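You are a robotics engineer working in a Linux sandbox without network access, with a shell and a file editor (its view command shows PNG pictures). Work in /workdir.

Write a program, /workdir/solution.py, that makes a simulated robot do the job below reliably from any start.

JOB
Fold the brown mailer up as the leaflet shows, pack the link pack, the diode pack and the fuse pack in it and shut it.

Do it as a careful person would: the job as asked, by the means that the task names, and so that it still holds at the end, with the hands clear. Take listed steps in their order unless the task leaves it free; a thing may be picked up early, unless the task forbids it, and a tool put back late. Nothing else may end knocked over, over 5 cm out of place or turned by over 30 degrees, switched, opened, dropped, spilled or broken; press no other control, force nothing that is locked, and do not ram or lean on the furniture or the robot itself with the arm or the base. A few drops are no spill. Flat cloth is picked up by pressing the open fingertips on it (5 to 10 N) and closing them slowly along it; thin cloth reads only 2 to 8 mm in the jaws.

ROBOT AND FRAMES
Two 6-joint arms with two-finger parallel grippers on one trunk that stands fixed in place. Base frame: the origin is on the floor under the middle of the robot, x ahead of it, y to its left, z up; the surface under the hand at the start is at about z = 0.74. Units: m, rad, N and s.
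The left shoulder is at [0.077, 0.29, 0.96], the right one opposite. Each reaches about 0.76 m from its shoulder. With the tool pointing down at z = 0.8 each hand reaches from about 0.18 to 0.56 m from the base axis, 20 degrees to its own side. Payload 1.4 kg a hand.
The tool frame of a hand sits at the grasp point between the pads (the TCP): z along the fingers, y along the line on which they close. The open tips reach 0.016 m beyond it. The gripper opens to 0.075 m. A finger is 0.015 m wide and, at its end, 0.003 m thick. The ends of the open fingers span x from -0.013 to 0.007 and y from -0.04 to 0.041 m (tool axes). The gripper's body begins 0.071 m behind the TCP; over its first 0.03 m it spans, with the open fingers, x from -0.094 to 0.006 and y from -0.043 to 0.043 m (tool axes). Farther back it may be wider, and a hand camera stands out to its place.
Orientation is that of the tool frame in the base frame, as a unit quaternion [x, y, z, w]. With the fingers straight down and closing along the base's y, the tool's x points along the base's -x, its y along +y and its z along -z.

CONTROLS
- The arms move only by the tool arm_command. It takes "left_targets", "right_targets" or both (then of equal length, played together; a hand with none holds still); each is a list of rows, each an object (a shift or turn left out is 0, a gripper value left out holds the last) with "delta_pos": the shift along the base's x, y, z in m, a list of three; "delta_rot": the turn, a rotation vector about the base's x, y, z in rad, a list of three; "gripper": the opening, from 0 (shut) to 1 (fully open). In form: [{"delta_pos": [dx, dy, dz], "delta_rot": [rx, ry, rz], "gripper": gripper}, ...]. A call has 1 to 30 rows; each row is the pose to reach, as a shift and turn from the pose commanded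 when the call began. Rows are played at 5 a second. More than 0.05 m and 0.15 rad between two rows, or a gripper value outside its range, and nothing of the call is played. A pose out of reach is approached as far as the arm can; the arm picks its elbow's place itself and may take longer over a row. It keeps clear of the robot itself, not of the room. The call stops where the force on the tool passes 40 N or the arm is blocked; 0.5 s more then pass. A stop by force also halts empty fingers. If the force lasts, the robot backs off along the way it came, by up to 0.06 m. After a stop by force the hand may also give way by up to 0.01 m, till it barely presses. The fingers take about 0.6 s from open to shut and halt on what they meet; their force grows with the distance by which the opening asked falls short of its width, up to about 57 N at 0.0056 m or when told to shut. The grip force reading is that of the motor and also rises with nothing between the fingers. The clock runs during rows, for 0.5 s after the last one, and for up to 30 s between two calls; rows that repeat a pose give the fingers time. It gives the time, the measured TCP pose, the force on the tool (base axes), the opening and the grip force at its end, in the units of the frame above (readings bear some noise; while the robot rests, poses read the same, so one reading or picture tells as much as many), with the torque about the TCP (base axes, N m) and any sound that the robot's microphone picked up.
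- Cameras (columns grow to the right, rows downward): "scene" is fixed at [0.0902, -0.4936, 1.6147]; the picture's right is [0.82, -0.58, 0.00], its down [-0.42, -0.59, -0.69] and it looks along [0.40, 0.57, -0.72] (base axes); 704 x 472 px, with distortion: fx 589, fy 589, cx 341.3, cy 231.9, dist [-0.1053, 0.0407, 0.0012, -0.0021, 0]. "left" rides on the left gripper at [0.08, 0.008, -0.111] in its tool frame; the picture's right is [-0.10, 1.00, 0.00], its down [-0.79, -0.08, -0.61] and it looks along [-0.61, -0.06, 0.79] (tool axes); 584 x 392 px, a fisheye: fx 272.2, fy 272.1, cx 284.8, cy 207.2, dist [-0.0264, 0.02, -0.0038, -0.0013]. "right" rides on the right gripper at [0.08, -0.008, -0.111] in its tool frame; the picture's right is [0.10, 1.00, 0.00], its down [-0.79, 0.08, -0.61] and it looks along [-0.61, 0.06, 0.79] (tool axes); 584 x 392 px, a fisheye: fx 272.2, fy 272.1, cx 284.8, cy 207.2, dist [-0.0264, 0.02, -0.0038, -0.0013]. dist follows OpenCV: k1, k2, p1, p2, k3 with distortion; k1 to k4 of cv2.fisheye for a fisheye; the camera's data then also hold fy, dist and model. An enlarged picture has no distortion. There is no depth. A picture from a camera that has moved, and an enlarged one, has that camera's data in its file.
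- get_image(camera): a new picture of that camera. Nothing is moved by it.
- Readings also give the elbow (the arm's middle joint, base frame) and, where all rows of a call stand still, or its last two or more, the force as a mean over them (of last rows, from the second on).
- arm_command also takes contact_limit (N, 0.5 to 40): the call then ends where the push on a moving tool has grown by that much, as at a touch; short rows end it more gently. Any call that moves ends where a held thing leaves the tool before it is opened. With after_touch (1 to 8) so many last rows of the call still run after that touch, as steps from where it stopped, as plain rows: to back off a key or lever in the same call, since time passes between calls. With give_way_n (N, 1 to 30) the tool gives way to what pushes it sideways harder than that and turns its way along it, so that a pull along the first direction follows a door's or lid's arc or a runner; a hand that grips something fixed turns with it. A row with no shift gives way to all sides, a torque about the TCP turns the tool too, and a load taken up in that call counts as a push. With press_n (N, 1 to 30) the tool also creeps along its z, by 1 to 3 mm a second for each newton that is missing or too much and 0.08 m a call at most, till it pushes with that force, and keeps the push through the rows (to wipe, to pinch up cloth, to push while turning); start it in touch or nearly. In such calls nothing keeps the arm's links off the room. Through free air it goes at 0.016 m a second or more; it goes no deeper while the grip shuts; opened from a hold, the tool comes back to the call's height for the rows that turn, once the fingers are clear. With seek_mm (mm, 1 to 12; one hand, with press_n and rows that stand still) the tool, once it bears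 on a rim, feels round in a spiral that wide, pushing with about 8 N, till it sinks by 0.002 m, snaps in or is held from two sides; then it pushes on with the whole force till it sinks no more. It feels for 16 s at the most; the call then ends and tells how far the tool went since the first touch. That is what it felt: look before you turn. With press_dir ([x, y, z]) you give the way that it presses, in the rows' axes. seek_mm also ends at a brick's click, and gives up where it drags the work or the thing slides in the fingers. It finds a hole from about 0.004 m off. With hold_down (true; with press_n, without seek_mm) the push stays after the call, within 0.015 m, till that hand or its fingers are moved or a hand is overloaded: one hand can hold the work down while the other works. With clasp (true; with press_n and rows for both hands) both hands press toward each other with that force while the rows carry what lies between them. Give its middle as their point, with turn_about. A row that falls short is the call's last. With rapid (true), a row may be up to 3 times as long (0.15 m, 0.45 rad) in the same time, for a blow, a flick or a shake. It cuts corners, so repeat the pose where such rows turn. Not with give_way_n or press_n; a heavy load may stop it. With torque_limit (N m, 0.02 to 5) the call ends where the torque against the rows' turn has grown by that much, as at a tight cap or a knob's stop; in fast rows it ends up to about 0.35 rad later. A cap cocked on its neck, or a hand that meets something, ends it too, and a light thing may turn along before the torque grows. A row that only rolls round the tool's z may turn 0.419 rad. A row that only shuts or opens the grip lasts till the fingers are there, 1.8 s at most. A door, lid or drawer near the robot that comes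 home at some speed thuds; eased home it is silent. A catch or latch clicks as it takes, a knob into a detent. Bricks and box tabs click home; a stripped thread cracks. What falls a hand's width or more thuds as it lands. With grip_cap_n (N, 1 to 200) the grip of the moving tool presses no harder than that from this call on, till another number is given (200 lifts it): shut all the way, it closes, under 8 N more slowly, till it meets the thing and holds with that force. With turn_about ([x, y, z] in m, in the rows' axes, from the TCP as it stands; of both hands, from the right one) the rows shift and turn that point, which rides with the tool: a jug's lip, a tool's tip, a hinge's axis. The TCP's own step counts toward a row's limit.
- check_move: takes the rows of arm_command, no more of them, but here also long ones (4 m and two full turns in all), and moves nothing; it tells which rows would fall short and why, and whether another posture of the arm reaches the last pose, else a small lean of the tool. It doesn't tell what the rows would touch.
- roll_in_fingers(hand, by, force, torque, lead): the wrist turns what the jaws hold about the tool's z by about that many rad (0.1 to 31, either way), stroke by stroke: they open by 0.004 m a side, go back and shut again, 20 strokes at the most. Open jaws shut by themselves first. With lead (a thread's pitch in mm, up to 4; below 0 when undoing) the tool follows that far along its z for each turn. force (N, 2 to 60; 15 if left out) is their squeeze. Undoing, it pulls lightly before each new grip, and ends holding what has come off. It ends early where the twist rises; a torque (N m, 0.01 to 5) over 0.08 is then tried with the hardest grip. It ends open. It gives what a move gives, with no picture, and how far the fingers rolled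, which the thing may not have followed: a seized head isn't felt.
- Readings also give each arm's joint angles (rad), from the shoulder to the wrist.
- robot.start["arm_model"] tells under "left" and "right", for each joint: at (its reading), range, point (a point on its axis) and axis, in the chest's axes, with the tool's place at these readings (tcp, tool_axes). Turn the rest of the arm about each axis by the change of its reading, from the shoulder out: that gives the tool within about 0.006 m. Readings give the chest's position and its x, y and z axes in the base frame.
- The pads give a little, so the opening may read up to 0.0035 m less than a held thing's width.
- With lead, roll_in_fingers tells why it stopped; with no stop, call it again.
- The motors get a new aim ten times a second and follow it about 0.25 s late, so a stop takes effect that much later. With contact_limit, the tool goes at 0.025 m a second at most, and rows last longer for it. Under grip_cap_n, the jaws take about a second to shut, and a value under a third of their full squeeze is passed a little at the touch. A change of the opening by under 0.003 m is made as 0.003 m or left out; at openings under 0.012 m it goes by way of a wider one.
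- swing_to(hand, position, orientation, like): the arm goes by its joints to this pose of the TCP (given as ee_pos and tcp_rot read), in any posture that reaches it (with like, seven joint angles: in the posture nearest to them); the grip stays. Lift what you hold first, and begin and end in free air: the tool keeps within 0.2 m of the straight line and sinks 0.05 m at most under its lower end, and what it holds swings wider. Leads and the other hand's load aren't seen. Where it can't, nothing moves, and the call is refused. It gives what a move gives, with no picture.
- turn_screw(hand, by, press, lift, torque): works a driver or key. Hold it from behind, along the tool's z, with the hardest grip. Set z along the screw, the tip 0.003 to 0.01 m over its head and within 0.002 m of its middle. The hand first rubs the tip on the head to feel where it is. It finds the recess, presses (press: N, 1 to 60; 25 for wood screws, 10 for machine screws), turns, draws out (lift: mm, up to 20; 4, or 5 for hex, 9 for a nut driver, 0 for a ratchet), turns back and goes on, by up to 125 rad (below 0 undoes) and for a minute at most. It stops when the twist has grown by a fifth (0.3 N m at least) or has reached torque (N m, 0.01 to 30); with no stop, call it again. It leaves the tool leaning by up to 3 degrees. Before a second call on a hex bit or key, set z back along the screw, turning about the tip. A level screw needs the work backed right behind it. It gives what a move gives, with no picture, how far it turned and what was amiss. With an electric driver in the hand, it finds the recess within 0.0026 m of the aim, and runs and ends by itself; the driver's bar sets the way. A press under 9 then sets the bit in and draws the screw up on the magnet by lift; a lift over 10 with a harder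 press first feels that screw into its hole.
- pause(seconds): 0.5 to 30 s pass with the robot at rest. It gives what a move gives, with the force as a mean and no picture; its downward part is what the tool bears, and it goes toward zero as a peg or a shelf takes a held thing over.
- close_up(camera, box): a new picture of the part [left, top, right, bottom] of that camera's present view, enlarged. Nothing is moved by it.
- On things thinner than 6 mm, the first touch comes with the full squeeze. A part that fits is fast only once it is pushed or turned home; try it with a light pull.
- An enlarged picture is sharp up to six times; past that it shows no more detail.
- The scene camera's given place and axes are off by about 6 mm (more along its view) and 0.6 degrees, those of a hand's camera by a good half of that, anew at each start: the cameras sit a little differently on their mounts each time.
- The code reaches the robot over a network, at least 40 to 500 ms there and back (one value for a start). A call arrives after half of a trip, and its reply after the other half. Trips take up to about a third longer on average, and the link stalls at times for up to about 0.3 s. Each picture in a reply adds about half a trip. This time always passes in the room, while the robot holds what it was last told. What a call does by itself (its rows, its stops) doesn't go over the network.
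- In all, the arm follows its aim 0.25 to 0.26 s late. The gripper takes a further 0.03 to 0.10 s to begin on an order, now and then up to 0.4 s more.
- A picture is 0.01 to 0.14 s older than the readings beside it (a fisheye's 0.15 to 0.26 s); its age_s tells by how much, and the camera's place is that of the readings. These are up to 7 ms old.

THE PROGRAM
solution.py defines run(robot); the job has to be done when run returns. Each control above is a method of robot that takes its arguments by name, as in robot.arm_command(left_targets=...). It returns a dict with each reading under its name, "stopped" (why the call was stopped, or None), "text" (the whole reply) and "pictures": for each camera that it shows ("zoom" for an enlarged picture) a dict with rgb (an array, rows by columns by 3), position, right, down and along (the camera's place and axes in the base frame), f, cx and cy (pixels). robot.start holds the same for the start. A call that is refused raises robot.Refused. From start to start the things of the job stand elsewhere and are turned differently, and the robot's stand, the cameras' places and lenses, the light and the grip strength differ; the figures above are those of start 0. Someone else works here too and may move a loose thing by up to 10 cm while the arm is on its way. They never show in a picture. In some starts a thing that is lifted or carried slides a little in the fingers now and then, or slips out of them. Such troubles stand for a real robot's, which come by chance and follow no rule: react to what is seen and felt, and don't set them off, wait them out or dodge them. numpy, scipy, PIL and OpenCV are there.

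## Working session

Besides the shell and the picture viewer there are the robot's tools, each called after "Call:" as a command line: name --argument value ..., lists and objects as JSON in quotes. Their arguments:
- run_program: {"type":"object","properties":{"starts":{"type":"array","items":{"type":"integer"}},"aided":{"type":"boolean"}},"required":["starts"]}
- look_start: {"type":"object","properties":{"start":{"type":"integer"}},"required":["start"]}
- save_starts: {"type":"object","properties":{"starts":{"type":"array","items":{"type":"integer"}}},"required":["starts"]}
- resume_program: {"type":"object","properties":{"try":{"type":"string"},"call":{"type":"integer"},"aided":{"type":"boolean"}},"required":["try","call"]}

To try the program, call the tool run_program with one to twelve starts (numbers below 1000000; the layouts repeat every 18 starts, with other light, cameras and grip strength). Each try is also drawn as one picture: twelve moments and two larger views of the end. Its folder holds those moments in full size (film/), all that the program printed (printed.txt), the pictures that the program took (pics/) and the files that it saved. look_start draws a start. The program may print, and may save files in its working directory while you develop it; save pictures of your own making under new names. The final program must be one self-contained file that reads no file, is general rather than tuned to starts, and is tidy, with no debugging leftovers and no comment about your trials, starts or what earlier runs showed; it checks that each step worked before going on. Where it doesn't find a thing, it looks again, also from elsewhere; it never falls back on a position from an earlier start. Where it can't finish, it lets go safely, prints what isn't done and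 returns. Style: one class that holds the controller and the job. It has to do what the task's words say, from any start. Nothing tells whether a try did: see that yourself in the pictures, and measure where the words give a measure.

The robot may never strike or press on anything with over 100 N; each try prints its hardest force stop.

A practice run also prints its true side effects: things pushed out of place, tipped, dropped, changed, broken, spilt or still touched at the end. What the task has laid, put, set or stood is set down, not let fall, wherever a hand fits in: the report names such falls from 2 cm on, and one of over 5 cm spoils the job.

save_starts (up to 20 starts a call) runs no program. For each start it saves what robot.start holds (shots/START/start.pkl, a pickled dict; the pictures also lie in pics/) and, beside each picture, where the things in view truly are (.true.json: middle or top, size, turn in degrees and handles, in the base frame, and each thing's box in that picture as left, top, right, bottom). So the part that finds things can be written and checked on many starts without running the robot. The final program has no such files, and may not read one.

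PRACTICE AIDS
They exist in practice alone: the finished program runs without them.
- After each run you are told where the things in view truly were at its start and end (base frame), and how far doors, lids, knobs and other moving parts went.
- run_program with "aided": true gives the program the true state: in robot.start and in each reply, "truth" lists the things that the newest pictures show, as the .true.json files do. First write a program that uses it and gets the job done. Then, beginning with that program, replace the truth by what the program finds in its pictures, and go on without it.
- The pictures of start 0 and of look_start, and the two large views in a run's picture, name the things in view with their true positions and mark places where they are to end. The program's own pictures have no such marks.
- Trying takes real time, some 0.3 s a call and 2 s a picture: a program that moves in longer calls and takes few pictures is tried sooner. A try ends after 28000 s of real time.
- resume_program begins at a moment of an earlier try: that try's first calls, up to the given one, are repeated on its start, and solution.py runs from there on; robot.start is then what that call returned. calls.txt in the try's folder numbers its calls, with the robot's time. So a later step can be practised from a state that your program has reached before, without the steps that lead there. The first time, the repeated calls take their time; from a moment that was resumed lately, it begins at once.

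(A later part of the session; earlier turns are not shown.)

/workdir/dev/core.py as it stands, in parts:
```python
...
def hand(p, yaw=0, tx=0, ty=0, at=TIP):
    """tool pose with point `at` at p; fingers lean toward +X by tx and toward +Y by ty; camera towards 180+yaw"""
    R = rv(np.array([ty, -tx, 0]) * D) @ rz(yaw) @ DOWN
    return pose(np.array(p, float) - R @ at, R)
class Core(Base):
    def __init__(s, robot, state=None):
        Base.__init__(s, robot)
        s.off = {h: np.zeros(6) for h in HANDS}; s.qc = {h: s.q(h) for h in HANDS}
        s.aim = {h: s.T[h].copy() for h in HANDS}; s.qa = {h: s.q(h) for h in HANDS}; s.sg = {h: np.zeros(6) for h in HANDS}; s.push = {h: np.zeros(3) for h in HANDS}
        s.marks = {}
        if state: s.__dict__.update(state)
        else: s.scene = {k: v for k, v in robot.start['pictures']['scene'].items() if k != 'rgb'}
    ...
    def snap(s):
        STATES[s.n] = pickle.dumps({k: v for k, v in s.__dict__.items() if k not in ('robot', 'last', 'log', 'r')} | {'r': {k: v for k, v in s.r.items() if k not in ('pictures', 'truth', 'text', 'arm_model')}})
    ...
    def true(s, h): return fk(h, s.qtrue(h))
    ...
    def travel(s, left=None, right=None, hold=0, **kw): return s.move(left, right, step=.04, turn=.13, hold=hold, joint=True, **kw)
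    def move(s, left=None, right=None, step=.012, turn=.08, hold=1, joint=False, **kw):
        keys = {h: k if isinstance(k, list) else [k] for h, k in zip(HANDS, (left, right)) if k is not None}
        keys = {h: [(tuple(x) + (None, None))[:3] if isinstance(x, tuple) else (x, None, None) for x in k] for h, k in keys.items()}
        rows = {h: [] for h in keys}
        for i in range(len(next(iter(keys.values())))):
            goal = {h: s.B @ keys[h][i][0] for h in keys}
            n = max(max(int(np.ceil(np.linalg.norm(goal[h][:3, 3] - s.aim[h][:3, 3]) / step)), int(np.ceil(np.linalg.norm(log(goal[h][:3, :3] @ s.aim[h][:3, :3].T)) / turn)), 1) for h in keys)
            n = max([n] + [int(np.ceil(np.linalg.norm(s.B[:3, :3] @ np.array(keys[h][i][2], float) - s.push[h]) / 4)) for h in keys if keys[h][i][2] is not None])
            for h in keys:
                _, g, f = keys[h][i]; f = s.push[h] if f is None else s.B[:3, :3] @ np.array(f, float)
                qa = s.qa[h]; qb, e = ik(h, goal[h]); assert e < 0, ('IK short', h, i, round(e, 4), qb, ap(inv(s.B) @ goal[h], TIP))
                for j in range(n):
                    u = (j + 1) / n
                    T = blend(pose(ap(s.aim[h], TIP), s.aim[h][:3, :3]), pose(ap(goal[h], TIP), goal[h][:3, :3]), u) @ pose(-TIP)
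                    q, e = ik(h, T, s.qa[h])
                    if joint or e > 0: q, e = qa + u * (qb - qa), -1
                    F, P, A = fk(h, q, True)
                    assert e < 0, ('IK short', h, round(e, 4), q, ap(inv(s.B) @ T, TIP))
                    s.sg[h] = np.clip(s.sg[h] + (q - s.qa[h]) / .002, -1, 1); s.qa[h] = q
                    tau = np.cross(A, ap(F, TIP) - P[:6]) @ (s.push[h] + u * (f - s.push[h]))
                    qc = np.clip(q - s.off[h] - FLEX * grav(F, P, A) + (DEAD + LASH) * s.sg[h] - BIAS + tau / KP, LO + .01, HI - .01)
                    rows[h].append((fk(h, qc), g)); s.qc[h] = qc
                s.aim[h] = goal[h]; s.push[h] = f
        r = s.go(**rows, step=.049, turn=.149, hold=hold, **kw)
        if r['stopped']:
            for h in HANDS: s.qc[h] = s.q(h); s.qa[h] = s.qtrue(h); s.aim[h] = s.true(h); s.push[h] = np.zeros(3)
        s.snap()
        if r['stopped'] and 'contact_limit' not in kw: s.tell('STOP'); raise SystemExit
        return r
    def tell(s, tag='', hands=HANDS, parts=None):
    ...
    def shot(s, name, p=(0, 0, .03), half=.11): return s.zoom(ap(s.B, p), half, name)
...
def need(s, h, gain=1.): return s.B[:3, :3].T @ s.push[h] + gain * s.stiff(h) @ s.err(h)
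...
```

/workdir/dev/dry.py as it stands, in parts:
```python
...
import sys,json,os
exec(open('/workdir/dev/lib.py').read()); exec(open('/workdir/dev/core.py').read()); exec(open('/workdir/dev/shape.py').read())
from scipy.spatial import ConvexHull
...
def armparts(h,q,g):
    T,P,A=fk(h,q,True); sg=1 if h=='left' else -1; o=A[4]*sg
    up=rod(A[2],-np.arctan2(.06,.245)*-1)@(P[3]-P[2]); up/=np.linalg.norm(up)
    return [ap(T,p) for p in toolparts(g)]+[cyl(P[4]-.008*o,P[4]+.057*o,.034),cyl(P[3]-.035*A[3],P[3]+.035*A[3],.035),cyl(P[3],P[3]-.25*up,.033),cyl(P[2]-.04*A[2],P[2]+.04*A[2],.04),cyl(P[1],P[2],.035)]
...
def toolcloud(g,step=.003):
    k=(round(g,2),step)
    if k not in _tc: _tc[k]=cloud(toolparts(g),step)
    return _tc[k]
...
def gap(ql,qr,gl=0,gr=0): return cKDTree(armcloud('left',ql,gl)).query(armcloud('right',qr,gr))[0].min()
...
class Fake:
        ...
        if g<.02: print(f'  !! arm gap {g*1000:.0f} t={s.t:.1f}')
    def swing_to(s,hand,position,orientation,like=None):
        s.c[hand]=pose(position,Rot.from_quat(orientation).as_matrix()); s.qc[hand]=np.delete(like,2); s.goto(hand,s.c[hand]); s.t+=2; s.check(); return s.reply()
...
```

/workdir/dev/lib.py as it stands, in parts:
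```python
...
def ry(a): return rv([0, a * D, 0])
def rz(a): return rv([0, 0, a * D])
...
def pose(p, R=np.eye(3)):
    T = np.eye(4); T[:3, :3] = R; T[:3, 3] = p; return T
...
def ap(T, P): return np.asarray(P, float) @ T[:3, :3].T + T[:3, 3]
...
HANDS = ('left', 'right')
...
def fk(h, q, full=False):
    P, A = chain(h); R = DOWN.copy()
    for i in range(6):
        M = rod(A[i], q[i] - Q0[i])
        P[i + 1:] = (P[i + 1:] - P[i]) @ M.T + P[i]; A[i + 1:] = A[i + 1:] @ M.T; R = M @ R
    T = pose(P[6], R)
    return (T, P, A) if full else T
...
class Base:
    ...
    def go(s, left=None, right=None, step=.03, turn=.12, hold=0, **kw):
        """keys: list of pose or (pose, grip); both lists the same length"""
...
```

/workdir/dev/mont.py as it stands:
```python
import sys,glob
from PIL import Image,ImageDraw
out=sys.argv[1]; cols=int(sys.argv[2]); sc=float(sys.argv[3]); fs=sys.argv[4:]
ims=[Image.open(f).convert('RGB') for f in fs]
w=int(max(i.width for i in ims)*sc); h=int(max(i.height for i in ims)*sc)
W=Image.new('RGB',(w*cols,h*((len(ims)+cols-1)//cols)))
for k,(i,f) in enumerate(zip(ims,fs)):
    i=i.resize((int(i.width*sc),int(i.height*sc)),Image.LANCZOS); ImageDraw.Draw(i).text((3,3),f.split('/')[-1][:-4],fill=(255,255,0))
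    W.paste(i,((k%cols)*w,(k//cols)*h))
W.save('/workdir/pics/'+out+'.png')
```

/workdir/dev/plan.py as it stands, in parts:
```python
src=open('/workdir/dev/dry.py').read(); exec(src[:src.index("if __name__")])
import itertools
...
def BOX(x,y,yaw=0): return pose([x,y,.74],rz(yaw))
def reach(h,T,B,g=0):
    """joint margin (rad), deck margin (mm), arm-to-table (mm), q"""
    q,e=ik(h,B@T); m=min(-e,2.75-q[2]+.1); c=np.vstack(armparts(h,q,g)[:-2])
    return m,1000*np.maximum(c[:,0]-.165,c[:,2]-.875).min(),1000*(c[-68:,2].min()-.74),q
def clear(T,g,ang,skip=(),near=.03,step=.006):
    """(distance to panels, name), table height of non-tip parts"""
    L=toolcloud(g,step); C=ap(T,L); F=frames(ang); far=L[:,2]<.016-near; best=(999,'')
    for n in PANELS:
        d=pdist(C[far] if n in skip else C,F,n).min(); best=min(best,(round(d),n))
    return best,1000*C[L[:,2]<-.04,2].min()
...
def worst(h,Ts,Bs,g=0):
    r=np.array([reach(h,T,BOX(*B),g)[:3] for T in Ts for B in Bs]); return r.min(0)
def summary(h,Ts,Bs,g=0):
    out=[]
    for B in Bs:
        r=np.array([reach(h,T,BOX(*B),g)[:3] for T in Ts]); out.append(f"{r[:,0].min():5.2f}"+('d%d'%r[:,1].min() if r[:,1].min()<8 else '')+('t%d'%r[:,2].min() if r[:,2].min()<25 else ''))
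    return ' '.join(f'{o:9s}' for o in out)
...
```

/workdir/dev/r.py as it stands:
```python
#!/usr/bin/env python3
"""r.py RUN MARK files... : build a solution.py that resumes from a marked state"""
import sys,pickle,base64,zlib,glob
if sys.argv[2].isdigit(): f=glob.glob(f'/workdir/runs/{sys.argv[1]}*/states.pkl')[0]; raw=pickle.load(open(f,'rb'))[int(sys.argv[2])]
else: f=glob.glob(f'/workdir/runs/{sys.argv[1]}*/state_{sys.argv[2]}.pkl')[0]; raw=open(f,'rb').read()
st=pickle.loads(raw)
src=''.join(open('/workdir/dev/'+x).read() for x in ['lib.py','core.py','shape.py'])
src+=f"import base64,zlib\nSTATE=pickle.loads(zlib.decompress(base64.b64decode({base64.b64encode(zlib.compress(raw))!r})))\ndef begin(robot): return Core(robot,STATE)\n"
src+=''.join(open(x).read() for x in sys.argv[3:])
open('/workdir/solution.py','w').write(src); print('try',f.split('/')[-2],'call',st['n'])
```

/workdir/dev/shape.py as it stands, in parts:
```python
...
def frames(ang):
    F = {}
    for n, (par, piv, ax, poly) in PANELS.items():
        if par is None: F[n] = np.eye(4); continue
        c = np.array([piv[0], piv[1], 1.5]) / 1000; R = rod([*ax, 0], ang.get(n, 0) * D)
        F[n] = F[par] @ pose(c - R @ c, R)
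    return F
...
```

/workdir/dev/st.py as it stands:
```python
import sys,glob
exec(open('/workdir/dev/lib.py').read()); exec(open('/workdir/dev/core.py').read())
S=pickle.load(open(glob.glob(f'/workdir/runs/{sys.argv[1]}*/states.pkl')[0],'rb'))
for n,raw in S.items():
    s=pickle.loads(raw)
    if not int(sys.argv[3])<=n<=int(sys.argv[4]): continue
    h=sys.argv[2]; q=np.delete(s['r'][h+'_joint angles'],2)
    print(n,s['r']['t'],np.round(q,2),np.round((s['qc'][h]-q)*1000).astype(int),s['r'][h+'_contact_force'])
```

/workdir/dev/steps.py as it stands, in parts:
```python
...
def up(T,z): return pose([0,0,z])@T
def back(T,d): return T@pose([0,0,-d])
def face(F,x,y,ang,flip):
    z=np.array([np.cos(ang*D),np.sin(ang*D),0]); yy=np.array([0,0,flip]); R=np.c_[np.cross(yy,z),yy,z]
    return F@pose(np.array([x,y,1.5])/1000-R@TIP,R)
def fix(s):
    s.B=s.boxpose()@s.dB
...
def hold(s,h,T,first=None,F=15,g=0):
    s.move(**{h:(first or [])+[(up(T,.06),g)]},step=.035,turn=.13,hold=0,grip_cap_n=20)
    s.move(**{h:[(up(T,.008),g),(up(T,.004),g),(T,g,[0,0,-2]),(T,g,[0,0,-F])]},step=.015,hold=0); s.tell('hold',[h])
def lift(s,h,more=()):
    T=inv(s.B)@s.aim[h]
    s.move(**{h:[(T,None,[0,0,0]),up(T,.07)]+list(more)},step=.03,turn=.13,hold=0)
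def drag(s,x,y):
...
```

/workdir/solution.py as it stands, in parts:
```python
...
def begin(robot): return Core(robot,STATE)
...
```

```bash
cd /workdir; python3 - <<'EOF'
s=open('dev/core.py').read()
s=s.replace("s.push = {h: np.zeros(3) for h in HANDS}","s.push = {h: np.zeros(3) for h in HANDS}")
s=s.replace("""        rows = {h: [] for h in keys}
        for i in range(len(next(iter(keys.values())))):
            goal""","""        rows = {h: [] for h in keys}; aims = {h: [] for h in keys}; s.twist = getattr(s, 'twist', {h: np.zeros(3) for h in HANDS})
        for i in range(len(next(iter(keys.values())))):
            goal""")
s=s.replace("s.B[:3, :3] @ np.array(keys[h][i][2], float) - s.push[h]","s.B[:3, :3] @ np.array(keys[h][i][2], float)[:3] - s.push[h]")
s=s.replace("_, g, f = keys[h][i]; f = s.push[h] if f is None else s.B[:3, :3] @ np.array(f, float)","_, g, f = keys[h][i]; f, m = (s.push[h], s.twist[h]) if f is None else np.r_[f, 0, 0, 0][:6].reshape(2, 3) @ s.B[:3, :3].T")
s=s.replace("@ (s.push[h] + u * (f - s.push[h]))","@ (s.push[h] + u * (f - s.push[h])) + A @ (s.twist[h] + u * (m - s.twist[h]))")
s=s.replace("rows[h].append((fk(h, qc), g)); s.qc[h] = qc","rows[h].append((fk(h, qc), g)); s.qc[h] = qc; aims[h].append((q, s.grip[h] if g is None else g))")
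s=s.replace("s.aim[h] = goal[h]; s.push[h] = f","s.aim[h] = goal[h]; s.push[h] = f; s.twist[h] = m")
s=s.replace("        r = s.go(**rows, step=.049","        if hasattr(s.robot, 'watch'): s.robot.watch(s, aims)\n        r = s.go(**rows, step=.049")
s=s.replace("s.aim[h] = s.true(h); s.push[h] = np.zeros(3)\n        s.snap()","s.aim[h] = s.true(h); s.push[h] = np.zeros(3); s.twist[h] = np.zeros(3)\n        s.snap()")
open('dev/core.py','w').write(s)
s=open('dev/dry.py').read()
s=s.replace("    def swing_to(","""    def watch(s,c,aims):
        N=len(next(iter(aims.values()))); worst=(9,0)
        for i in sorted({*range(N-1,-1,-3)}):
            a={h:aims[h][i] if h in aims else (c.qa[h],c.grip[h]) for h in HANDS}; worst=min(worst,(gap(a['left'][0],a['right'][0],a['left'][1],a['right'][1]),i))
            for h in aims:
                z=np.vstack(armparts(h,*a[h])[4:-2])[8*4:,2].min()-.74
                if z<.012: print(f'  !! table {h} {z*1000:.0f} call {c.n+1} row {i}')
        if worst[0]<.035: print(f'  !! aimed gap {worst[0]*1000:.0f} call {c.n+1} row {worst[1]}/{N}')
    def swing_to(""")
open('dev/dry.py','w').write(s)
EOF
cat > dev/e19.py <<'EOF'
def real(s): return type(s.robot).__name__!='Fake'
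def frontwall(s,a0=17):
    w=.045; at=np.array([.001,-w/2,.016]); g=w/.075; h='left'
    def P(a,d=0):
        tx=np.interp(a,[17,65,110],[20,20,0]); F=frames({'fw':a})['fw']
        T=hand(ap(F,[-.1215,.07,0]),-90,tx,-35,at)@pose([0,0,.015]) if a<90-tx else hand(ap(F,[-.1045,.065,0]),-90,tx,-35,at)
        return pose([-d,0,0])@T
    f=lambda a:ry(a)@[0,0,1.4+.021*a]+(ry(70)@[0,0,1.5] if a<60 else 0)
    H=hand([.042,-.035,.003],90,0,36)
    s.travel(left=(up(P(a0,.014),.06),g),right=(up(H,.06),.3)); hold(s,'right',H,F=25,g=.3)
    s.move(left=(P(a0,.014),g),hold=0); s.tell('at',[h])
    s.move(left=[(P(a),g,f(a)) for a in(a0,30,45,60,75,90,105,120)],step=.007,hold=0); s.tell('p120',[h]); cur=120
    for a in (137,150,150):
        F=ry(a-cur)@s.need(h)+ry(a)@[0,0,.08*(a-cur)]; F*=min(1,12/np.linalg.norm(F))
        s.move(left=(P(a),g,F),step=.006); s.tell(f'p{a}',[h]); cur=a
    s.move(left=[(P(a),g,f(a)*k) for a,k in((135,.6),(120,.4),(100,.1))]+[(FW(0),g,[0,0,0])],step=.015,hold=0); s.tell('free',[h])
def tilt(t):
    c=np.array([-.0565,0,0]); R=ry(t); return pose(c-R@c+[0,0,.345*np.sin(t*D)],R)
def FW(t,lean=0): return pose([-.0565,0,.345*np.sin(t*D)],ry(.7*t-lean))@hand([0,.06,.046],-90,0,-30)
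def wing(a,b,g): return face(frames({'bw':a,'lid':b,'rlw':g})['rlw'],175,-112,106,1)
def main(robot):
    s=begin(robot); s.dB=pose([-.001,0,0]); fix(s)
    frontwall(s)
    if s.truth['front wall']['now']<70 and real(s): return
    lift(s,'right',[(hand([.06,-.2,.16],45,0,35),.8)])
    s.move(left=(FW(0),0),hold=3,grip_cap_n=200); s.tell('grip',['left'])
    y=s.B[1,3]; s.move(left=FW(5),step=.015,hold=0); s.B=pose([.30,y+.03,.74],rz(-16))
    s.move(left=[FW(15),FW(26)],step=.015); s.tell('lifted',['left'])
    W=wing(-5,0,20); p=ap(tilt(26),[.175,-.112,.0015]); W=pose(p+[0,.004,-.032]-min([ap(W,[.001,k*.035,.016]) for k in(1,-1)],key=lambda v:v[2]))@W
    s.travel(right=[(up(back(W,.07),.02),.93),(back(W,.06),.93)]); s.move(right=W); s.tell('round',['right'])
    s.move(right=(W,0),hold=4,grip_cap_n=200); s.tell('grip',['right'])
    if s.r['right_grip_width']<.0005 and real(s): return
    s.B=pose([.34,y+.012,.74],rz(-6)); s.move(left=FW(10),right=wing(20,0,22),step=.015,hold=0)
    s.B=pose([.38,y,.74])
    for a,ab,g,f,G,lean in[(45,45,22,1.4,3,0),(65,65,20,1.8,4,0),(90,85,15,2.5,4,5),(120,95,5,3.8,4,12),(137,100,0,4.4,4,15),(148,102,-3,5,4,15)]:
        F=ry(-a)@[-G,0,f]
        s.move(left=(FW(0,lean),0,[-F[0],0,-5,0,0,-F[0]*.16]),right=(wing(a,ab-a,g),0,F),step=.012); s.tell(f'a{a}')
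    s.move(right=(wing(148,-46,-3),0,s.need('right')),hold=2); s.tell('more',['right']); s.shot('over',(0,-.03,.05),.2)
    s.move(left=[(FW(0,8),0,[0,0,-4]),(FW(0,2),0,[0,0,-1])],right=[(wing(120,-30,0),0,[0,0,-3]),(wing(87,-16,3),0,[0,0,-1])]); s.tell('back',['right'])
    T=wing(87,-16,3); s.move(right=[(T,.5,[0,0,0])]*3+[(back(T,.06),.5)],step=.02)
    s.move(left=[(FW(0,2),.5,[0,0,0])]*3+[(up(FW(0,2),.06),.5)],step=.02); s.tell('free',['right']); s.shot('end',(0,-.03,.05),.2)
EOF
dev/r.py 022 12 dev/steps.py dev/e19.py; python3 dev/dry.py 0
```

```text
try 022_start0 call 12
  !! aimed gap 27 call 22 row 7/17
dry ok, t= 60
```

```bash
cd /workdir; sed -i 's/\[(T,None,\[0,0,0\]),up(T,.07)\]/[(T,None,[0,0,0]),up(back(T,.06),.02)]/' dev/steps.py; dev/r.py 022 12 dev/steps.py dev/e19.py; python3 dev/dry.py 0
```

```text
try 022_start0 call 12
dry ok, t= 60
```

Call:
resume_program --try "022_start0" --call 12 --aided true

```text
start 0: the program crashed; ended at 30 s after 0 calls; force stops 0; side effects: none; picture: runs/027_start0/film.png
truly, at the start (base frame, m): brown mailer middle [0.42, 0.045, 0.741], turned -96.0 degrees; link pack middle [0.505, -0.244, 0.748], turned 4.0 degrees; brown mailer inside top [0.424, 0.045, 0.743], turned -96.0 degrees; diode pack middle [0.607, -0.185, 0.748], turned 57.0 degrees; fuse pack middle [0.552, 0.317, 0.748], turned -154.0 degrees; brown mailer left front ear middle [0.346, 0.178, 0.741], turned to -0.0 degrees (shut 90.0, open 0.0); brown mailer front wall middle [0.332, 0.054, 0.741], turned to 0.0 degrees (shut 90.0, open 0.0); brown mailer left outer wall middle [0.434, 0.181, 0.741], turned to -0.0 degrees (shut 90.0, open 0.0); brown mailer left wall top middle [0.438, 0.216, 0.741], turned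 to 0.0 degrees (shut 90.0, open 0.0); brown mailer left inner wall middle [0.441, 0.251, 0.741], turned to 0.0 degrees (shut 90.0, open 0.0); brown mailer right front ear middle [0.321, -0.07, 0.741], turned to -0.0 degrees (shut 90.0, open 0.0); two-stud strip middle [0.36, -0.405, 0.745], turned -5.0 degrees; brown mailer left back ear middle [0.52, 0.161, 0.741], turned to 0.0 degrees (shut 90.0, open 0.0); brown mailer back wall middle [0.509, 0.036, 0.741], turned to -0.0 degrees (shut 90.0, open 0.0); brown mailer right outer wall middle [0.407, -0.09, 0.741], turned to -0.0 degrees (shut 90.0, open 0.0); three-stud strip middle [0.4, -0.35, 0.745], turned 1.0 degrees
truly, at the end (base frame, m): brown mailer middle [0.388, 0.042, 0.742], turned -92.0 degrees; link pack middle [0.505, -0.244, 0.748], turned 4.0 degrees; brown mailer inside top [0.392, 0.042, 0.743], turned -92.0 degrees; diode pack middle [0.607, -0.185, 0.748], turned 57.0 degrees; fuse pack middle [0.552, 0.317, 0.748], turned -154.0 degrees; brown mailer right front ear middle [0.297, -0.079, 0.751], turned to 0.0 degrees (shut 90.0, open 0.0); brown mailer front wall middle [0.301, 0.046, 0.751], turned to 17.0 degrees (shut 90.0, open 0.0); brown mailer right outer wall middle [0.383, -0.093, 0.742], turned to 0.1 degrees (shut 90.0, open 0.0); brown mailer right wall top middle [0.382, -0.129, 0.742], turned to 0.1 degrees (shut 90.0, open 0.0); brown mailer right inner wall middle [0.38, -0.165, 0.742], turned to -0.0 degrees (shut 90.0, open 0.0); brown mailer right back ear middle [0.471, -0.086, 0.742], turned to 0.0 degrees (shut 90.0, open 0.0); brown mailer back wall middle [0.477, 0.039, 0.742], turned to -0.1 degrees (shut 90.0, open 0.0); brown mailer left inner wall middle [0.396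, 0.249, 0.742], turned to -0.0 degrees (shut 90.0, open 0.0); brown mailer left wall top middle [0.395, 0.214, 0.742], turned to 0.1 degrees (shut 90.0, open 0.0); brown mailer left front ear middle [0.307, 0.171, 0.751], turned to 0.0 degrees (shut 90.0, open 0.0); brown mailer left outer wall middle [0.393, 0.178, 0.742], turned to 0.1 degrees (shut 90.0, open 0.0)
truly, parts that move: brown mailer left front ear turns from 90 (shut) to 0 (open) degrees: -0 at the start, -0 to -0 on the way, 0 at the end; brown mailer front wall turns from 90 (shut) to 0 (open) degrees: 0 at the start, 0 to 17 on the way, 17 at the end; brown mailer left outer wall turns from 90 (shut) to 0 (open) degrees: -0 at the start, -0 to 0.1 on the way, 0.1 at the end; brown mailer left wall top turns from 90 (shut) to 0 (open) degrees: 0 at the start, 0 to 0.1 on the way, 0.1 at the end; brown mailer left inner wall turns from 90 (shut) to 0 (open) degrees: 0 at the start, 0 to 0 on the way, -0 at the end; brown mailer right front ear turns from 90 (shut) to 0 (open) degrees: -0 at the start, -0 to -0 on the way, 0 at the end; brown mailer left back ear turns from 90 (shut) to 0 (open) degrees: 0 at the start, 0 to 0 on the way, 0 at the end; brown mailer back wall turns from 90 (shut) to 0 (open) degrees: -0 at the start, -0.1 to -0 on the way, -0.1 at the end
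Traceback (most recent call last):
  File "solution.py", line 215, in run
    try: main(robot)
         ~~~~^^^^^^^
  File "solution.py", line 326, in main
    frontwall(s)
    ~~~~~~~~~^^^
  File "solution.py", line 313, in frontwall
    s.travel(left=(up(P(a0,.014),.06),g),right=(up(H,.06),.3)); hold(s,'right',H,F=25,g=.3)
    ~~~~~~~~^^^^^^^^^^^^^^^^^^^^^^^^^^^^^^^^^^^^^^^^^^^^^^^^^^
  File "solution.py", line 171, in travel
    def travel(s, left=None, right=None, hold=0, **kw): return s.move(left, right, step=.04, turn=.13, hold=hold, joint=True, **kw)
                                                               ~~~~~~^^^^^^^^^^^^^^^^^^^^^^^^^^^^^^^^^^^^^^^^^^^^^^^^^^^^^^^^^^^^^^
  File "solution.py", line 195, in move
    if hasattr(s.robot, 'watch'): s.robot.watch(s, aims)
                                  ~~~~~~~~~~~~~^^^^^^^^^
TypeError: Robot.__getattr__.<locals>.call() takes 0 positional arguments but 2 were given
```

```bash
cd /workdir; sed -i "s/if hasattr(s.robot, 'watch')/if type(s.robot).__name__ == 'Fake'/" dev/core.py; dev/r.py 022 12 dev/steps.py dev/e19.py
```

```text
try 022_start0 call 12
```

Call:
resume_program --try "022_start0" --call 12 --aided true

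```text
start 0: the program ran to its end; ended at 39 s after 4 calls; force stops 1, the hardest at 40 N; side effects: mailer is still touched; picture: runs/028_start0/film.png
truly, at the start (base frame, m): brown mailer middle [0.42, 0.045, 0.741], turned -96.0 degrees; link pack middle [0.505, -0.244, 0.748], turned 4.0 degrees; brown mailer inside top [0.424, 0.045, 0.743], turned -96.0 degrees; diode pack middle [0.607, -0.185, 0.748], turned 57.0 degrees; fuse pack middle [0.552, 0.317, 0.748], turned -154.0 degrees; brown mailer left front ear middle [0.346, 0.178, 0.741], turned to -0.0 degrees (shut 90.0, open 0.0); brown mailer front wall middle [0.332, 0.054, 0.741], turned to 0.0 degrees (shut 90.0, open 0.0); brown mailer left outer wall middle [0.434, 0.181, 0.741], turned to -0.0 degrees (shut 90.0, open 0.0); brown mailer left wall top middle [0.438, 0.216, 0.741], turned to 0.0 degrees (shut 90.0, open 0.0); brown mailer left inner wall middle [0.441, 0.251, 0.741], turned to 0.0 degrees (shut 90.0, open 0.0); brown mailer right front ear middle [0.321, -0.07, 0.741], turned to -0.0 degrees (shut 90.0, open 0.0); two-stud strip middle [0.36, -0.405, 0.745], turned -5.0 degrees; brown mailer left back ear middle [0.52, 0.161, 0.741], turned to 0.0 degrees (shut 90.0, open 0.0); brown mailer back wall middle [0.509, 0.036, 0.741], turned to -0.0 degrees (shut 90.0, open 0.0); brown mailer right outer wall middle [0.407, -0.09, 0.741], turned to -0.0 degrees (shut 90.0, open 0.0); three-stud strip middle [0.4, -0.35, 0.745], turned 1.0 degrees
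truly, at the end (base frame, m): brown mailer middle [0.388, 0.042, 0.742], turned -92.0 degrees; link pack middle [0.505, -0.244, 0.748], turned 4.0 degrees; brown mailer inside top [0.392, 0.042, 0.743], turned -92.0 degrees; diode pack middle [0.607, -0.185, 0.748], turned 57.0 degrees; fuse pack middle [0.552, 0.317, 0.748], turned -154.0 degrees; brown mailer left front ear middle [0.307, 0.171, 0.75], turned to 0.0 degrees (shut 90.0, open 0.0); brown mailer back wall middle [0.477, 0.039, 0.741], turned to 0.0 degrees (shut 90.0, open 0.0); brown mailer front wall middle [0.301, 0.046, 0.751], turned to 16.2 degrees (shut 90.0, open 0.0); brown mailer right back ear middle [0.471, -0.086, 0.742], turned to 0.0 degrees (shut 90.0, open 0.0); brown mailer right outer wall middle [0.383, -0.093, 0.742], turned to 0.1 degrees (shut 90.0, open 0.0); brown mailer left outer wall middle [0.393, 0.178, 0.742], turned to 0.1 degrees (shut 90.0, open 0.0); brown mailer right wall top middle [0.382, -0.129, 0.742], turned to 0.1 degrees (shut 90.0, open 0.0); brown mailer lid middle [0.564, 0.036, 0.742], turned to 0.0 degrees (shut 90.0, open 0.0); brown mailer right lid wing middle [0.56, -0.08, 0.742], turned to 0.0 degrees (shut 90.0, open 0.0); brown mailer right front ear middle [0.297, -0.079, 0.75], turned to 0.0 degrees (shut 90.0, open 0.0); brown mailer left wall top middle [0.395, 0.214, 0.742], turned to 0.1 degrees (shut 90.0, open 0.0)
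truly, parts that move: brown mailer left front ear turns from 90 (shut) to 0 (open) degrees: -0 at the start, -0 to -0 on the way, 0 at the end; brown mailer front wall turns from 90 (shut) to 0 (open) degrees: 0 at the start, 0 to 17 on the way, 16.2 at the end; brown mailer left outer wall turns from 90 (shut) to 0 (open) degrees: -0 at the start, -0 to 0.1 on the way, 0.1 at the end; brown mailer left wall top turns from 90 (shut) to 0 (open) degrees: 0 at the start, 0 to 0.1 on the way, 0.1 at the end; brown mailer left inner wall turns from 90 (shut) to 0 (open) degrees: 0 at the start, 0 to 0 on the way, -0 at the end; brown mailer right front ear turns from 90 (shut) to 0 (open) degrees: -0 at the start, -0 to -0 on the way, 0 at the end; brown mailer left back ear turns from 90 (shut) to 0 (open) degrees: 0 at the start, 0 to 0 on the way, 0 at the end; brown mailer back wall turns from 90 (shut) to 0 (open) degrees: -0 at the start, -0.1 to -0 on the way, 0 at the end
#15 hold r tip=[32. -40.2 -5.9] e=[-10. -5.2 -8.9] F=[1.1 0.4 -22.7] w=22.7,0.1 box=[1 0],0,t0 fw=17
STOPPED stopped in row 6 (left hand): the force on the tool passed its limit at 40 N (the readings are from after the stop); the commanded pose is now the measured one
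#16 STOP l tip=[-115.9 69.1 11.8] e=[0. 0. 0.] F=[0. 0. 0.] w=44.5,0.1 r tip=[39. -35.9 5. ] e=[0. 0. 0.] F=[0. 0. 0.] w=22.7,0.1 box=[1 0],0,t0 fw=16
```

```bash
cd /workdir; python3 dev/st.py 028 left 12 22; python3 dev/st.py 028 right 12 22; grep -A12 '=== 16' runs/028_start0/text.txt | cut -c1-400; tail -3 runs/028_start0/calls.txt | cut -c1-1500; python3 dev/mont.py out 2 0.8 runs/028_start0/film/{08,09,10,11}*.png
```

```text
13 32.5 [ 0.67 -0.14  2.76 -0.13  1.33 -0.8 ] [  4 -12   6 -33  12 -20] [4.8, -2.2, -0.9]
14 33.4 [ 0.67 -0.14  2.76 -0.15  1.33 -0.8 ] [  4 -12   6 -15   8 -20] [3.5, -0.9, -1.0]
15 36.5 [ 0.67 -0.14  2.76 -0.15  1.33 -0.8 ] [  4 -12   6 -15   8 -18] [3.1, -1.7, -0.7]
16 38.7 [ 0.67  0.22  2.84 -0.54  1.33 -0.8 ] [0 0 0 0 0 0] [-2.5, 1.1, 3.1]
13 32.5 [ 0.58  0.67  1.63  0.43  1.06 -0.83] [ -9 -33  19 -30  16  10] [5.9, 4.1, -1.8]
14 33.4 [ 0.57  0.67  1.64  0.41  1.06 -0.83] [ -7 -33  12 -11  16   7] [6.6, 5.1, -1.3]
15 36.5 [ 0.58  0.81  1.69  0.26  1.07 -0.83] [-11 152  94 124 143   7] [-0.4, 1.1, 27.6]
16 38.7 [ 0.58  0.79  1.69  0.26  1.06 -0.83] [0 0 0 0 0 0] [-1.4, -2.0, 6.6]
=== 16 stopped in row 6 (left hand): the force on the tool passed its limit at 40 N (the readings are from after the stop); the commanded pose is now the measured one
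t: 38.7
left_ee_pos: [0.2704, 0.1223, 0.7642]
left_tcp_rot: [0.663, 0.674, -0.093, 0.312]
left_contact_force: [-2.5, 1.1, 3.1]
left_wrist_torque: [-0.02, 0.2, -0.09]
left_grip_width: 0.0445
left_finger_force: 0.1
left_joint angles: [0.67, 0.215, 0.0, 2.838, -0.538, 1.33, -0.805]
left_elbow: [0.1201, 0.253, 1.2179]
right_ee_pos: [0.4272, 0.0024, 0.7636]
right_tcp_rot: [-0.652, 0.689, 0.22, 0.227]
right_contact_force: [-1.4, -2.0, 6.6]
14 33.4 s arm_command
15 36.5 s arm_command
16 38.7 s arm_command
```

View /workdir/pics/out.png

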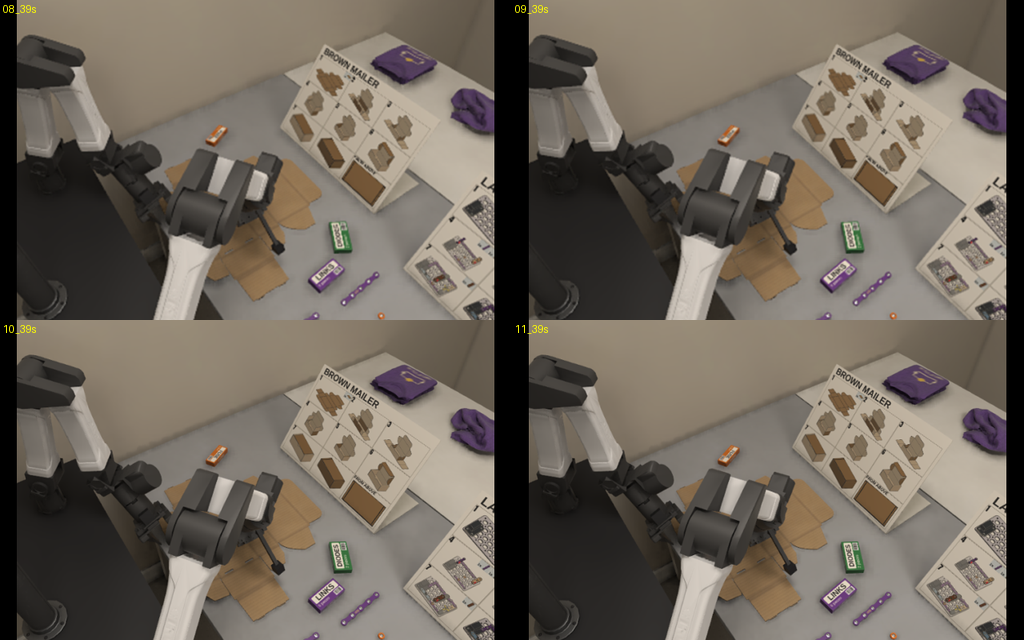

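```bash
cd /workdir; python3 - <<'EOF'
s=open('dev/dry.py').read()
s=s.replace("                if z<.012:","                if a[h][0][2]>2.7: print(f'  !! elbow {h} {a[h][0][2]:.2f} call {c.n+1} row {i}')\n                if z<.012:")
open('dev/dry.py','w').write(s)
s=open('dev/e19.py').read()
a=s.index("    w=.045; at"); b=s.index("def tilt")
s=s[:a]+'''    w=.045; at=np.array([.001,w/2,.016]); g=w/.075; h='right'
    def P(a,d=0):
        tx=np.interp(a,[17,65,110],[20,20,0]); F=frames({'fw':a})['fw']
        T=hand(ap(F,[-.1215,-.062,0]),90,tx,32,at)@pose([0,0,.016]) if a<90-tx else hand(ap(F,[-.1065,-.055,0]),90,tx,32,at)
        return pose([-d,0,0])@T
    f=lambda a:ry(a)@[0,0,1.4+.021*a]+(ry(70)@[0,0,1.5] if a<60 else 0)
    H=hand([.040,.045,.003],-90,0,-36)
    s.travel(right=(up(P(a0,.014),.06),g),left=(up(H,.06),.3)); hold(s,'left',H,F=25,g=.3)
    s.move(right=(P(a0,.014),g),hold=0); s.tell('at',[h])
    s.move(right=[(P(a),g,f(a)) for a in(a0,30,45,60,75,90,105,120)],step=.007,hold=0); s.tell('p120',[h]); cur=120
    for a in (137,150,150):
        F=ry(a-cur)@s.need(h)+ry(a)@[0,0,.08*(a-cur)]; F*=min(1,12/np.linalg.norm(F))
        s.move(right=(P(a),g,F),step=.006); s.tell(f'p{a}',[h]); cur=a
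    s.move(right=[(P(a),g,f(a)*k) for a,k in((135,.6),(120,.4),(100,.1),(75,0))]+[(up(back(P(75),.04),.01),g)],step=.015,hold=0); s.tell('free',[h])
'''+s[b:]
s=s.replace("""    lift(s,'right',[(hand([.06,-.2,.16],45,0,35),.8)])
""","""    s.travel(right=(hand([.06,-.2,.16],45,0,35),.8)); lift(s,'left',[(up(FW(0),.05),.6),(FW(0),.6)])
""")
open('dev/e19.py','w').write(s)
EOF
dev/r.py 022 12 dev/steps.py dev/e19.py; python3 dev/dry.py 0
```

```text
try 022_start0 call 12
  !! aimed gap 35 call 19 row 1/2
  !! aimed gap 35 call 20 row 0/1
dry ok, t= 63
```

Call:
resume_program --try "022_start0" --call 12 --aided true

```text
start 0: the program ran to its end; ended at 86 s after 25 calls; force stops 0; side effects: mailer front is still touched; mailer lid is still touched; mailer right dust is still touched; picture: runs/029_start0/film.png
truly, at the start (base frame, m): brown mailer middle [0.42, 0.045, 0.741], turned -96.0 degrees; link pack middle [0.505, -0.244, 0.748], turned 4.0 degrees; brown mailer inside top [0.424, 0.045, 0.743], turned -96.0 degrees; diode pack middle [0.607, -0.185, 0.748], turned 57.0 degrees; fuse pack middle [0.552, 0.317, 0.748], turned -154.0 degrees; brown mailer left front ear middle [0.346, 0.178, 0.741], turned to -0.0 degrees (shut 90.0, open 0.0); brown mailer front wall middle [0.332, 0.054, 0.741], turned to 0.0 degrees (shut 90.0, open 0.0); brown mailer left outer wall middle [0.434, 0.181, 0.741], turned to -0.0 degrees (shut 90.0, open 0.0); brown mailer left wall top middle [0.438, 0.216, 0.741], turned to 0.0 degrees (shut 90.0, open 0.0); brown mailer left inner wall middle [0.441, 0.251, 0.741], turned to 0.0 degrees (shut 90.0, open 0.0); brown mailer right front ear middle [0.321, -0.07, 0.741], turned to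 -0.0 degrees (shut 90.0, open 0.0); two-stud strip middle [0.36, -0.405, 0.745], turned -5.0 degrees; brown mailer left back ear middle [0.52, 0.161, 0.741], turned to 0.0 degrees (shut 90.0, open 0.0); brown mailer back wall middle [0.509, 0.036, 0.741], turned to -0.0 degrees (shut 90.0, open 0.0); brown mailer right outer wall middle [0.407, -0.09, 0.741], turned to -0.0 degrees (shut 90.0, open 0.0); three-stud strip middle [0.4, -0.35, 0.745], turned 1.0 degrees
truly, at the end (base frame, m): brown mailer middle [0.342, 0.027, 0.751], turned -99.0 degrees; link pack middle [0.505, -0.244, 0.748], turned 4.0 degrees; brown mailer inside top [0.346, 0.027, 0.753], turned -99.0 degrees; diode pack middle [0.607, -0.185, 0.748], turned 57.0 degrees; fuse pack middle [0.552, 0.317, 0.748], turned -154.0 degrees; brown mailer right lid wing middle [0.421, -0.102, 0.834], turned to -8.3 degrees (shut 90.0, open 0.0); brown mailer left front ear middle [0.299, 0.16, 0.772], turned to -2.0 degrees (shut 90.0, open 0.0); brown mailer right back ear middle [0.407, -0.109, 0.771], turned to 0.1 degrees (shut 90.0, open 0.0); brown mailer front wall middle [0.281, 0.037, 0.773], turned to 88.0 degrees (shut 90.0, open 0.0); brown mailer left outer wall middle [0.363, 0.161, 0.752], turned to 2.1 degrees (shut 90.0, open 0.0); brown mailer lid middle [0.436, 0.013, 0.832], turned to 94.6 degrees (shut 90.0, open 0.0); brown mailer back wall middle [0.428, 0.014, 0.771], turned to 9.5 degrees (shut 90.0, open 0.0); brown mailer left wall top middle [0.368, 0.197, 0.753], turned to 0.1 degrees (shut 90.0, open 0.0); brown mailer right outer wall middle [0.321, -0.107, 0.752], turned to 0.7 degrees (shut 90.0, open 0.0); brown mailer tuck flap middle [0.402, 0.018, 0.909], turned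 to 0.3 degrees (shut 90.0, open 0.0); brown mailer right wall top middle [0.316, -0.143, 0.752], turned to 0.1 degrees (shut 90.0, open 0.0)
truly, parts that move: brown mailer left front ear turns from 90 (shut) to 0 (open) degrees: -0 at the start, -16.2 to -0 on the way, -2 at the end; brown mailer front wall turns from 90 (shut) to 0 (open) degrees: 0 at the start, 0 to 142.7 on the way, 88 at the end; brown mailer left outer wall turns from 90 (shut) to 0 (open) degrees: -0 at the start, -0 to 3 on the way, 2.1 at the end; brown mailer left wall top turns from 90 (shut) to 0 (open) degrees: 0 at the start, 0 to 0.1 on the way, 0.1 at the end; brown mailer left inner wall turns from 90 (shut) to 0 (open) degrees: 0 at the start, 0 to 0 on the way, 0 at the end; brown mailer right front ear turns from 90 (shut) to 0 (open) degrees: -0 at the start, -16.2 to -0 on the way, -3.1 at the end; brown mailer left back ear turns from 90 (shut) to 0 (open) degrees: 0 at the start, 0 to 0.1 on the way, 0.1 at the end; brown mailer back wall turns from 90 (shut) to 0 (open) degrees: -0 at the start, -0.1 to 15 on the way, 9.5 at the end
 F=[3.1 -2.3 0.8] w=44.2,2.0 box=[2 0],0,t0 lfe=-1 fw=135 rfe=-1
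#19 p150 r tip=[-1.4 -54.6 31.1] e=[-9.9 0.4 3.3] F=[5.7 -0.4 -4.2] w=44.5,3.2 box=[2 0],0,t0 lfe=-10 fw=140 rfe=-10
#20 p150 r tip=[0.8 -55.1 29.3] e=[-7.7 -0.1 1.5] F=[7.4 0.9 -7.7] w=44.5,3.4 box=[2 0],0,t0 lfe=-16 fw=143 rfe=-16
#21 free r tip=[-55.9 -73.5 104.6] e=[3.5 4.1 6.9] F=[-0.3 -0.3 -0.2] w=43.8,0.1 box=[2 0],0,t0 lfe=-3 fw=78 rfe=-3
#24 grip l tip=[-57.8 64. 44.7] e=[-1.3 4. -1.3] F=[0.1 -1.2 -2.8] w=2.6,56.7 box=[2 0],0,t0 lfe=-3 fw=90 rfe=-3
#26 lifted l tip=[-39.9 61.9 190.9] e=[2.2 1.9 -4. ] F=[-0.1 -0.1 1.3] w=2.6,56.6 box=[1 -3],0,t28 lfe=-3 fw=80 rfe=-3 bw=2
#28 round r tip=[153. -96.4 53. ] e=[-2.1 -0.3 1.2] F=[0.1 0.1 -0.3] w=69.8,0.0 box=[0 -3],0,t28 lfe=-3 fw=80 bw=2 lid=2
#29 grip r tip=[151.5 -95.9 52. ] e=[-3.6 0.2 0.1] F=[-0. -0. -0.] w=2.2,56.9 box=[-5 -3],1,t34 lfe=-3 fw=75 bw=9 lid=17 rlw=21
#31 a45 l tip=[-72.1 60.2 44.4] e=[-15.6 0.2 -1.6] F=[4.9 -0.9 -9.4] w=2.6,56.6 r tip=[126.9 -103.2 97.1] e=[-8.1 7.3 6.6] F=[-0.6 -0.1 -3.1] w=2.2,56.6 box=[-22 -5],-1,t17 lfe=-3 fw=112 low=3 bw=9 lid=15 rlw=19
#32 a65 l tip=[-71.9 59.7 44.4] e=[-15.4 -0.3 -1.6] F=[5.1 -0.7 -8.8] w=2.6,56.8 r tip=[99.8 -105.2 120.5] e=[-0.6 5.6 8.7] F=[-2.2 -0.5 -4.1] w=2.2,56.9 box=[-24 -6],-2,t18 lfe=-3 fw=114 low=3 bw=15 lid=32 rlw=17
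#33 a90 l tip=[-80.1 60.1 44.4] e=[-19.6 0.1 -1.4] F=[4.6 0.2 -5.4] w=2.9,56.9 r tip=[65.6 -111.8 132.2] e=[9.6 -0.5 11.9] F=[-2.1 1. -4.7] w=2.2,56.8 box=[-30 -8],-5,t20 lfe=-3 fw=109 low=3 bw=15 lid=54 rlw=10
#34 a120 l tip=[-87.5 59.9 44.7] e=[-21.4 -0.1 -0.3] F=[4.7 -0.8 -7.7] w=2.9,56.9 r tip=[46.3 -115.8 123. ] e=[28.8 -3.9 12.1] F=[-6. -2.1 -4.3] w=2.2,57.3 box=[-33 -10],-6,t17 lfe=-3 fw=100 low=3 bw=15 row=2 lid=72 rlw=1
#35 a137 l tip=[-91.9 58.9 44.4] e=[-23.5 -1.1 -0. ] F=[3. 0.4 -4. ] w=2.9,57.3 r tip=[38.8 -119.2 104.5] e=[39.3 -7.2 6.1] F=[-6.9 -2.1 -5. ] w=2.2,56.8 box=[-35 -13],-8,t13 lfe=-2 fw=92 low=3 bw=14 row=2 lid=85 rlw=-4
#36 a148 l tip=[-92.1 58.5 44.4] e=[-23.7 -1.5 -0. ] F=[1.9 0.7 -2.8] w=2.9,56.6 r tip=[37.4 -120.2 94.6] e=[46.3 -8.2 6.3] F=[-6.7 -1.7 -5. ] w=2.2,56.6 box=[-36 -13],-8,t10 lfe=-2 fw=89 low=2 bw=13 row=2 lid=92 rlw=-7
STOPPED stopped in row 5 (right hand): the arm was blocked; the commanded pose is now the measured one
#37 STOP l tip=[-93.6 57.8 44.6] e=[0. 0. 0.] F=[0. 0. 0.] w=2.9,56.6 r tip=[37.3 -122.1 92.4] e=[0. 0. 0.] F=[0. 0. 0.] w=2.2,56.9 box=[-38 -15],-9,t10 lfe=-2 fw=88 low=2 bw=10 row=1 lid=95 rlw=-8
```

```bash
cd /workdir; cat > /tmp/t1.py <<'EOF'
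exec(open('/workdir/dev/plan.py').read())
Bs=[(.30,.04,-15),(.34,0),(.34,.09),(.38,0),(.38,.09),(.42,0),(.42,.09)]
for ang in(115,125):
  for a,gs in[(-15,(20,30)),(10,(20,30)),(45,(30,15)),(90,(20,5,-10)),(120,(0,-15,-30)),(148,(-15,-25,-35))]:
    for g in gs:
        W=face(frames({'bw':a,'rbe':g})['rbe'],100,-125,ang,1); C=ap(W,toolcloud(0)); L=toolcloud(0)
        print(ang,a,g,summary('right',[W],Bs),np.round(reach('right',W,BOX(.38,.04))[3],1),'z',round(C[L[:,2]<-.02,2].min()*1000),clear(W,.04,{'bw':a,'rbe':g,'fw':85},skip=('rbe',),near=.1)[0])
EOF
python3 /tmp/t1.py
```

```text
115 -15 20  0.23t-74 -0.64t-74 -0.58t-61 -0.90t-64 -0.93t-53 -1.27t-57 -1.31t-46 [ 0.1  1.8  0.2  1.5  0.4 -0.7] z -60 (5, 'rlw')
115 -15 30  0.37t-38 -0.49t-38 -0.50t-27 -0.81t-30 -0.85t-21 -1.18t-23 -1.23t-15 [ 0.2  1.8  0.2  1.5  0.5 -0.5] z -48 (8, 'rlw')
115 10 20  0.36     -0.31t-7   0.05t23  -0.33t-5  -0.28     -0.68t-3  -0.64     [ 0.1  1.7  0.2  1.5  0.5 -0.6] z 9 (5, 'rlw')
115 10 30  0.51      0.11      0.15     -0.18     -0.17     -0.51     -0.51     [ 0.2  1.6  0.2  1.5  0.6 -0.4] z 23 (8, 'rlw')
115 45 30  0.40      0.65      0.72      0.65      0.70      0.54      0.52     [ 0.2  0.8  1.6  0.4  0.7 -0.3] z 53 (8, 'rlw')
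115 45 15  0.51      0.45      0.47      0.45      0.46      0.19      0.26     [ 0.2  1.   1.3  0.8  0.5 -0.7] z 27 (4, 'rlw')
115 90 20 -0.11t6    0.30t6    0.37t6    0.47t6    0.54t6    0.59t6    0.71t6   [ 0.2  0.6  2.4 -0.7  0.7 -0.6] z 6 (5, 'rlw')
115 90 5  0.03t6    0.43t6    0.58t6    0.43t6    0.55t6    0.43t6    0.53t6   [ 0.2  0.7  2.1 -0.1  0.5 -1. ] z 6 (3, 'rlw')
115 90 -10  0.26t6    0.28t6    0.42t6    0.26t6    0.42t6    0.25t6    0.41t6   [ 0.2  0.8  1.7  0.6  0.4 -1.6] z 6 (3, 'rlw')
115 120 0 -0.31d-5t-26  0.22t-2   0.28t-2   0.40t-2   0.44t-2   0.45t-2   0.61t-2  [ 0.2  0.6  2.5 -0.8  0.6 -1.2] z -2 (3, 'rlw')
115 120 -15 -0.04t21   0.16t21   0.51t21   0.13t21   0.58t21   0.11t21   0.52t21  [ 0.2  0.6  2.2 -0.   0.5 -1.7] z 21 (4, 'rlw')
115 120 -30  0.21     -0.20      0.22     -0.23      0.15     -0.25      0.10     [ 0.2  0.7  1.8  0.6  0.6 -2.1] z 43 (8, 'rlw')
115 148 -15 -0.52d-53t-17  0.11      0.19      0.13      0.34      0.11      0.42     [ 0.3  0.7  2.6 -0.9  0.7 -1.7] z 27 (4, 'rlw')
115 148 -25 -0.17d-4  -0.06      0.27     -0.10      0.26     -0.12      0.20     [ 0.3  0.6  2.5 -0.5  0.7 -2. ] z 43 (7, 'rlw')
115 148 -35 -0.07d3   -0.21      0.14     -0.25      0.08     -0.28      0.02     [ 0.3  0.5  2.3 -0.1  0.8 -2.1] z 51 (11, 'rlw')
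125 -15 20 -0.40t-114 -0.86t-96 -0.99t-81 -1.22t-90 -1.35t-77 -1.61t-84 -1.74t-74 [ 0.2  1.9  0.2  1.5  0.5 -0.9] z -69 (-1, 'rlw')
125 -15 30 -0.13t-75 -0.79t-59 -0.91t-50 -1.15t-50 -1.28t-42 -1.54t-43 -1.67t-36 [ 0.2  1.8  0.2  1.5  0.6 -0.7] z -60 (-1, 'rlw')
125 10 20  0.40t10  -0.48t-27 -0.36t6   -0.66t-24 -0.71t4   -1.03t-22 -1.08t3   [ 0.2  1.7  0.2  1.5  0.6 -0.8] z 4 (-1, 'rlw')
125 10 30  0.52     -0.35t21  -0.24     -0.52t22  -0.58     -0.88t23  -0.94     [ 0.2  1.7  0.2  1.5  0.7 -0.5] z 13 (-1, 'rlw')
125 45 30  0.61      0.73      0.73      0.53      0.48      0.25      0.20     [ 0.2  1.   1.3  0.8  0.8 -0.4] z 57 (-1, 'rlw')
125 45 15  0.57      0.46      0.53      0.24      0.24     -0.11     -0.07     [ 0.2  1.2  1.   1.2  0.6 -0.8] z 46 (-1, 'rlw')
125 90 20 -0.01      0.39      0.48      0.56      0.65      0.74      0.83     [ 0.3  0.5  2.3 -0.3  0.9 -0.6] z 34 (-1, 'rlw')
125 90 5  0.12      0.62      0.67      0.61      0.71      0.61      0.69     [ 0.2  0.6  2.   0.1  0.7 -1. ] z 34 (-1, 'rlw')
125 90 -10  0.33      0.44      0.60      0.42      0.60      0.40      0.59     [ 0.2  0.8  1.7  0.6  0.6 -1.5] z 34 (-1, 'rlw')
125 120 0 -0.16t21   0.18t21   0.28t21   0.35t21   0.43t21   0.53t21   0.60t21  [ 0.3  0.5  2.5 -0.7  0.8 -1.2] z 21 (0, 'rlw')
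125 120 -15 -0.02      0.36      0.48      0.32      0.65      0.29      0.60     [ 0.3  0.5  2.2 -0.1  0.8 -1.6] z 45 (-1, 'rlw')
125 120 -30  0.19      0.02      0.36     -0.01      0.30     -0.04      0.25     [ 0.3  0.6  2.   0.4  0.8 -1.9] z 62 (-1, 'rlw')
125 148 -15 -0.32d-37  0.00      0.15      0.16      0.28      0.27      0.43     [ 0.4  0.7  2.7 -1.1  0.9 -1.6] z 33 (-1, 'rlw')
125 148 -25 -0.16d-9   0.08      0.22      0.10      0.36      0.07      0.31     [ 0.4  0.5  2.6 -0.7  1.  -1.8] z 45 (-1, 'rlw')
125 148 -35 -0.07d-4  -0.01      0.27     -0.06      0.21     -0.10      0.15     [ 0.4  0.4  2.5 -0.4  1.  -2. ] z 53 (-1, 'rlw')
```

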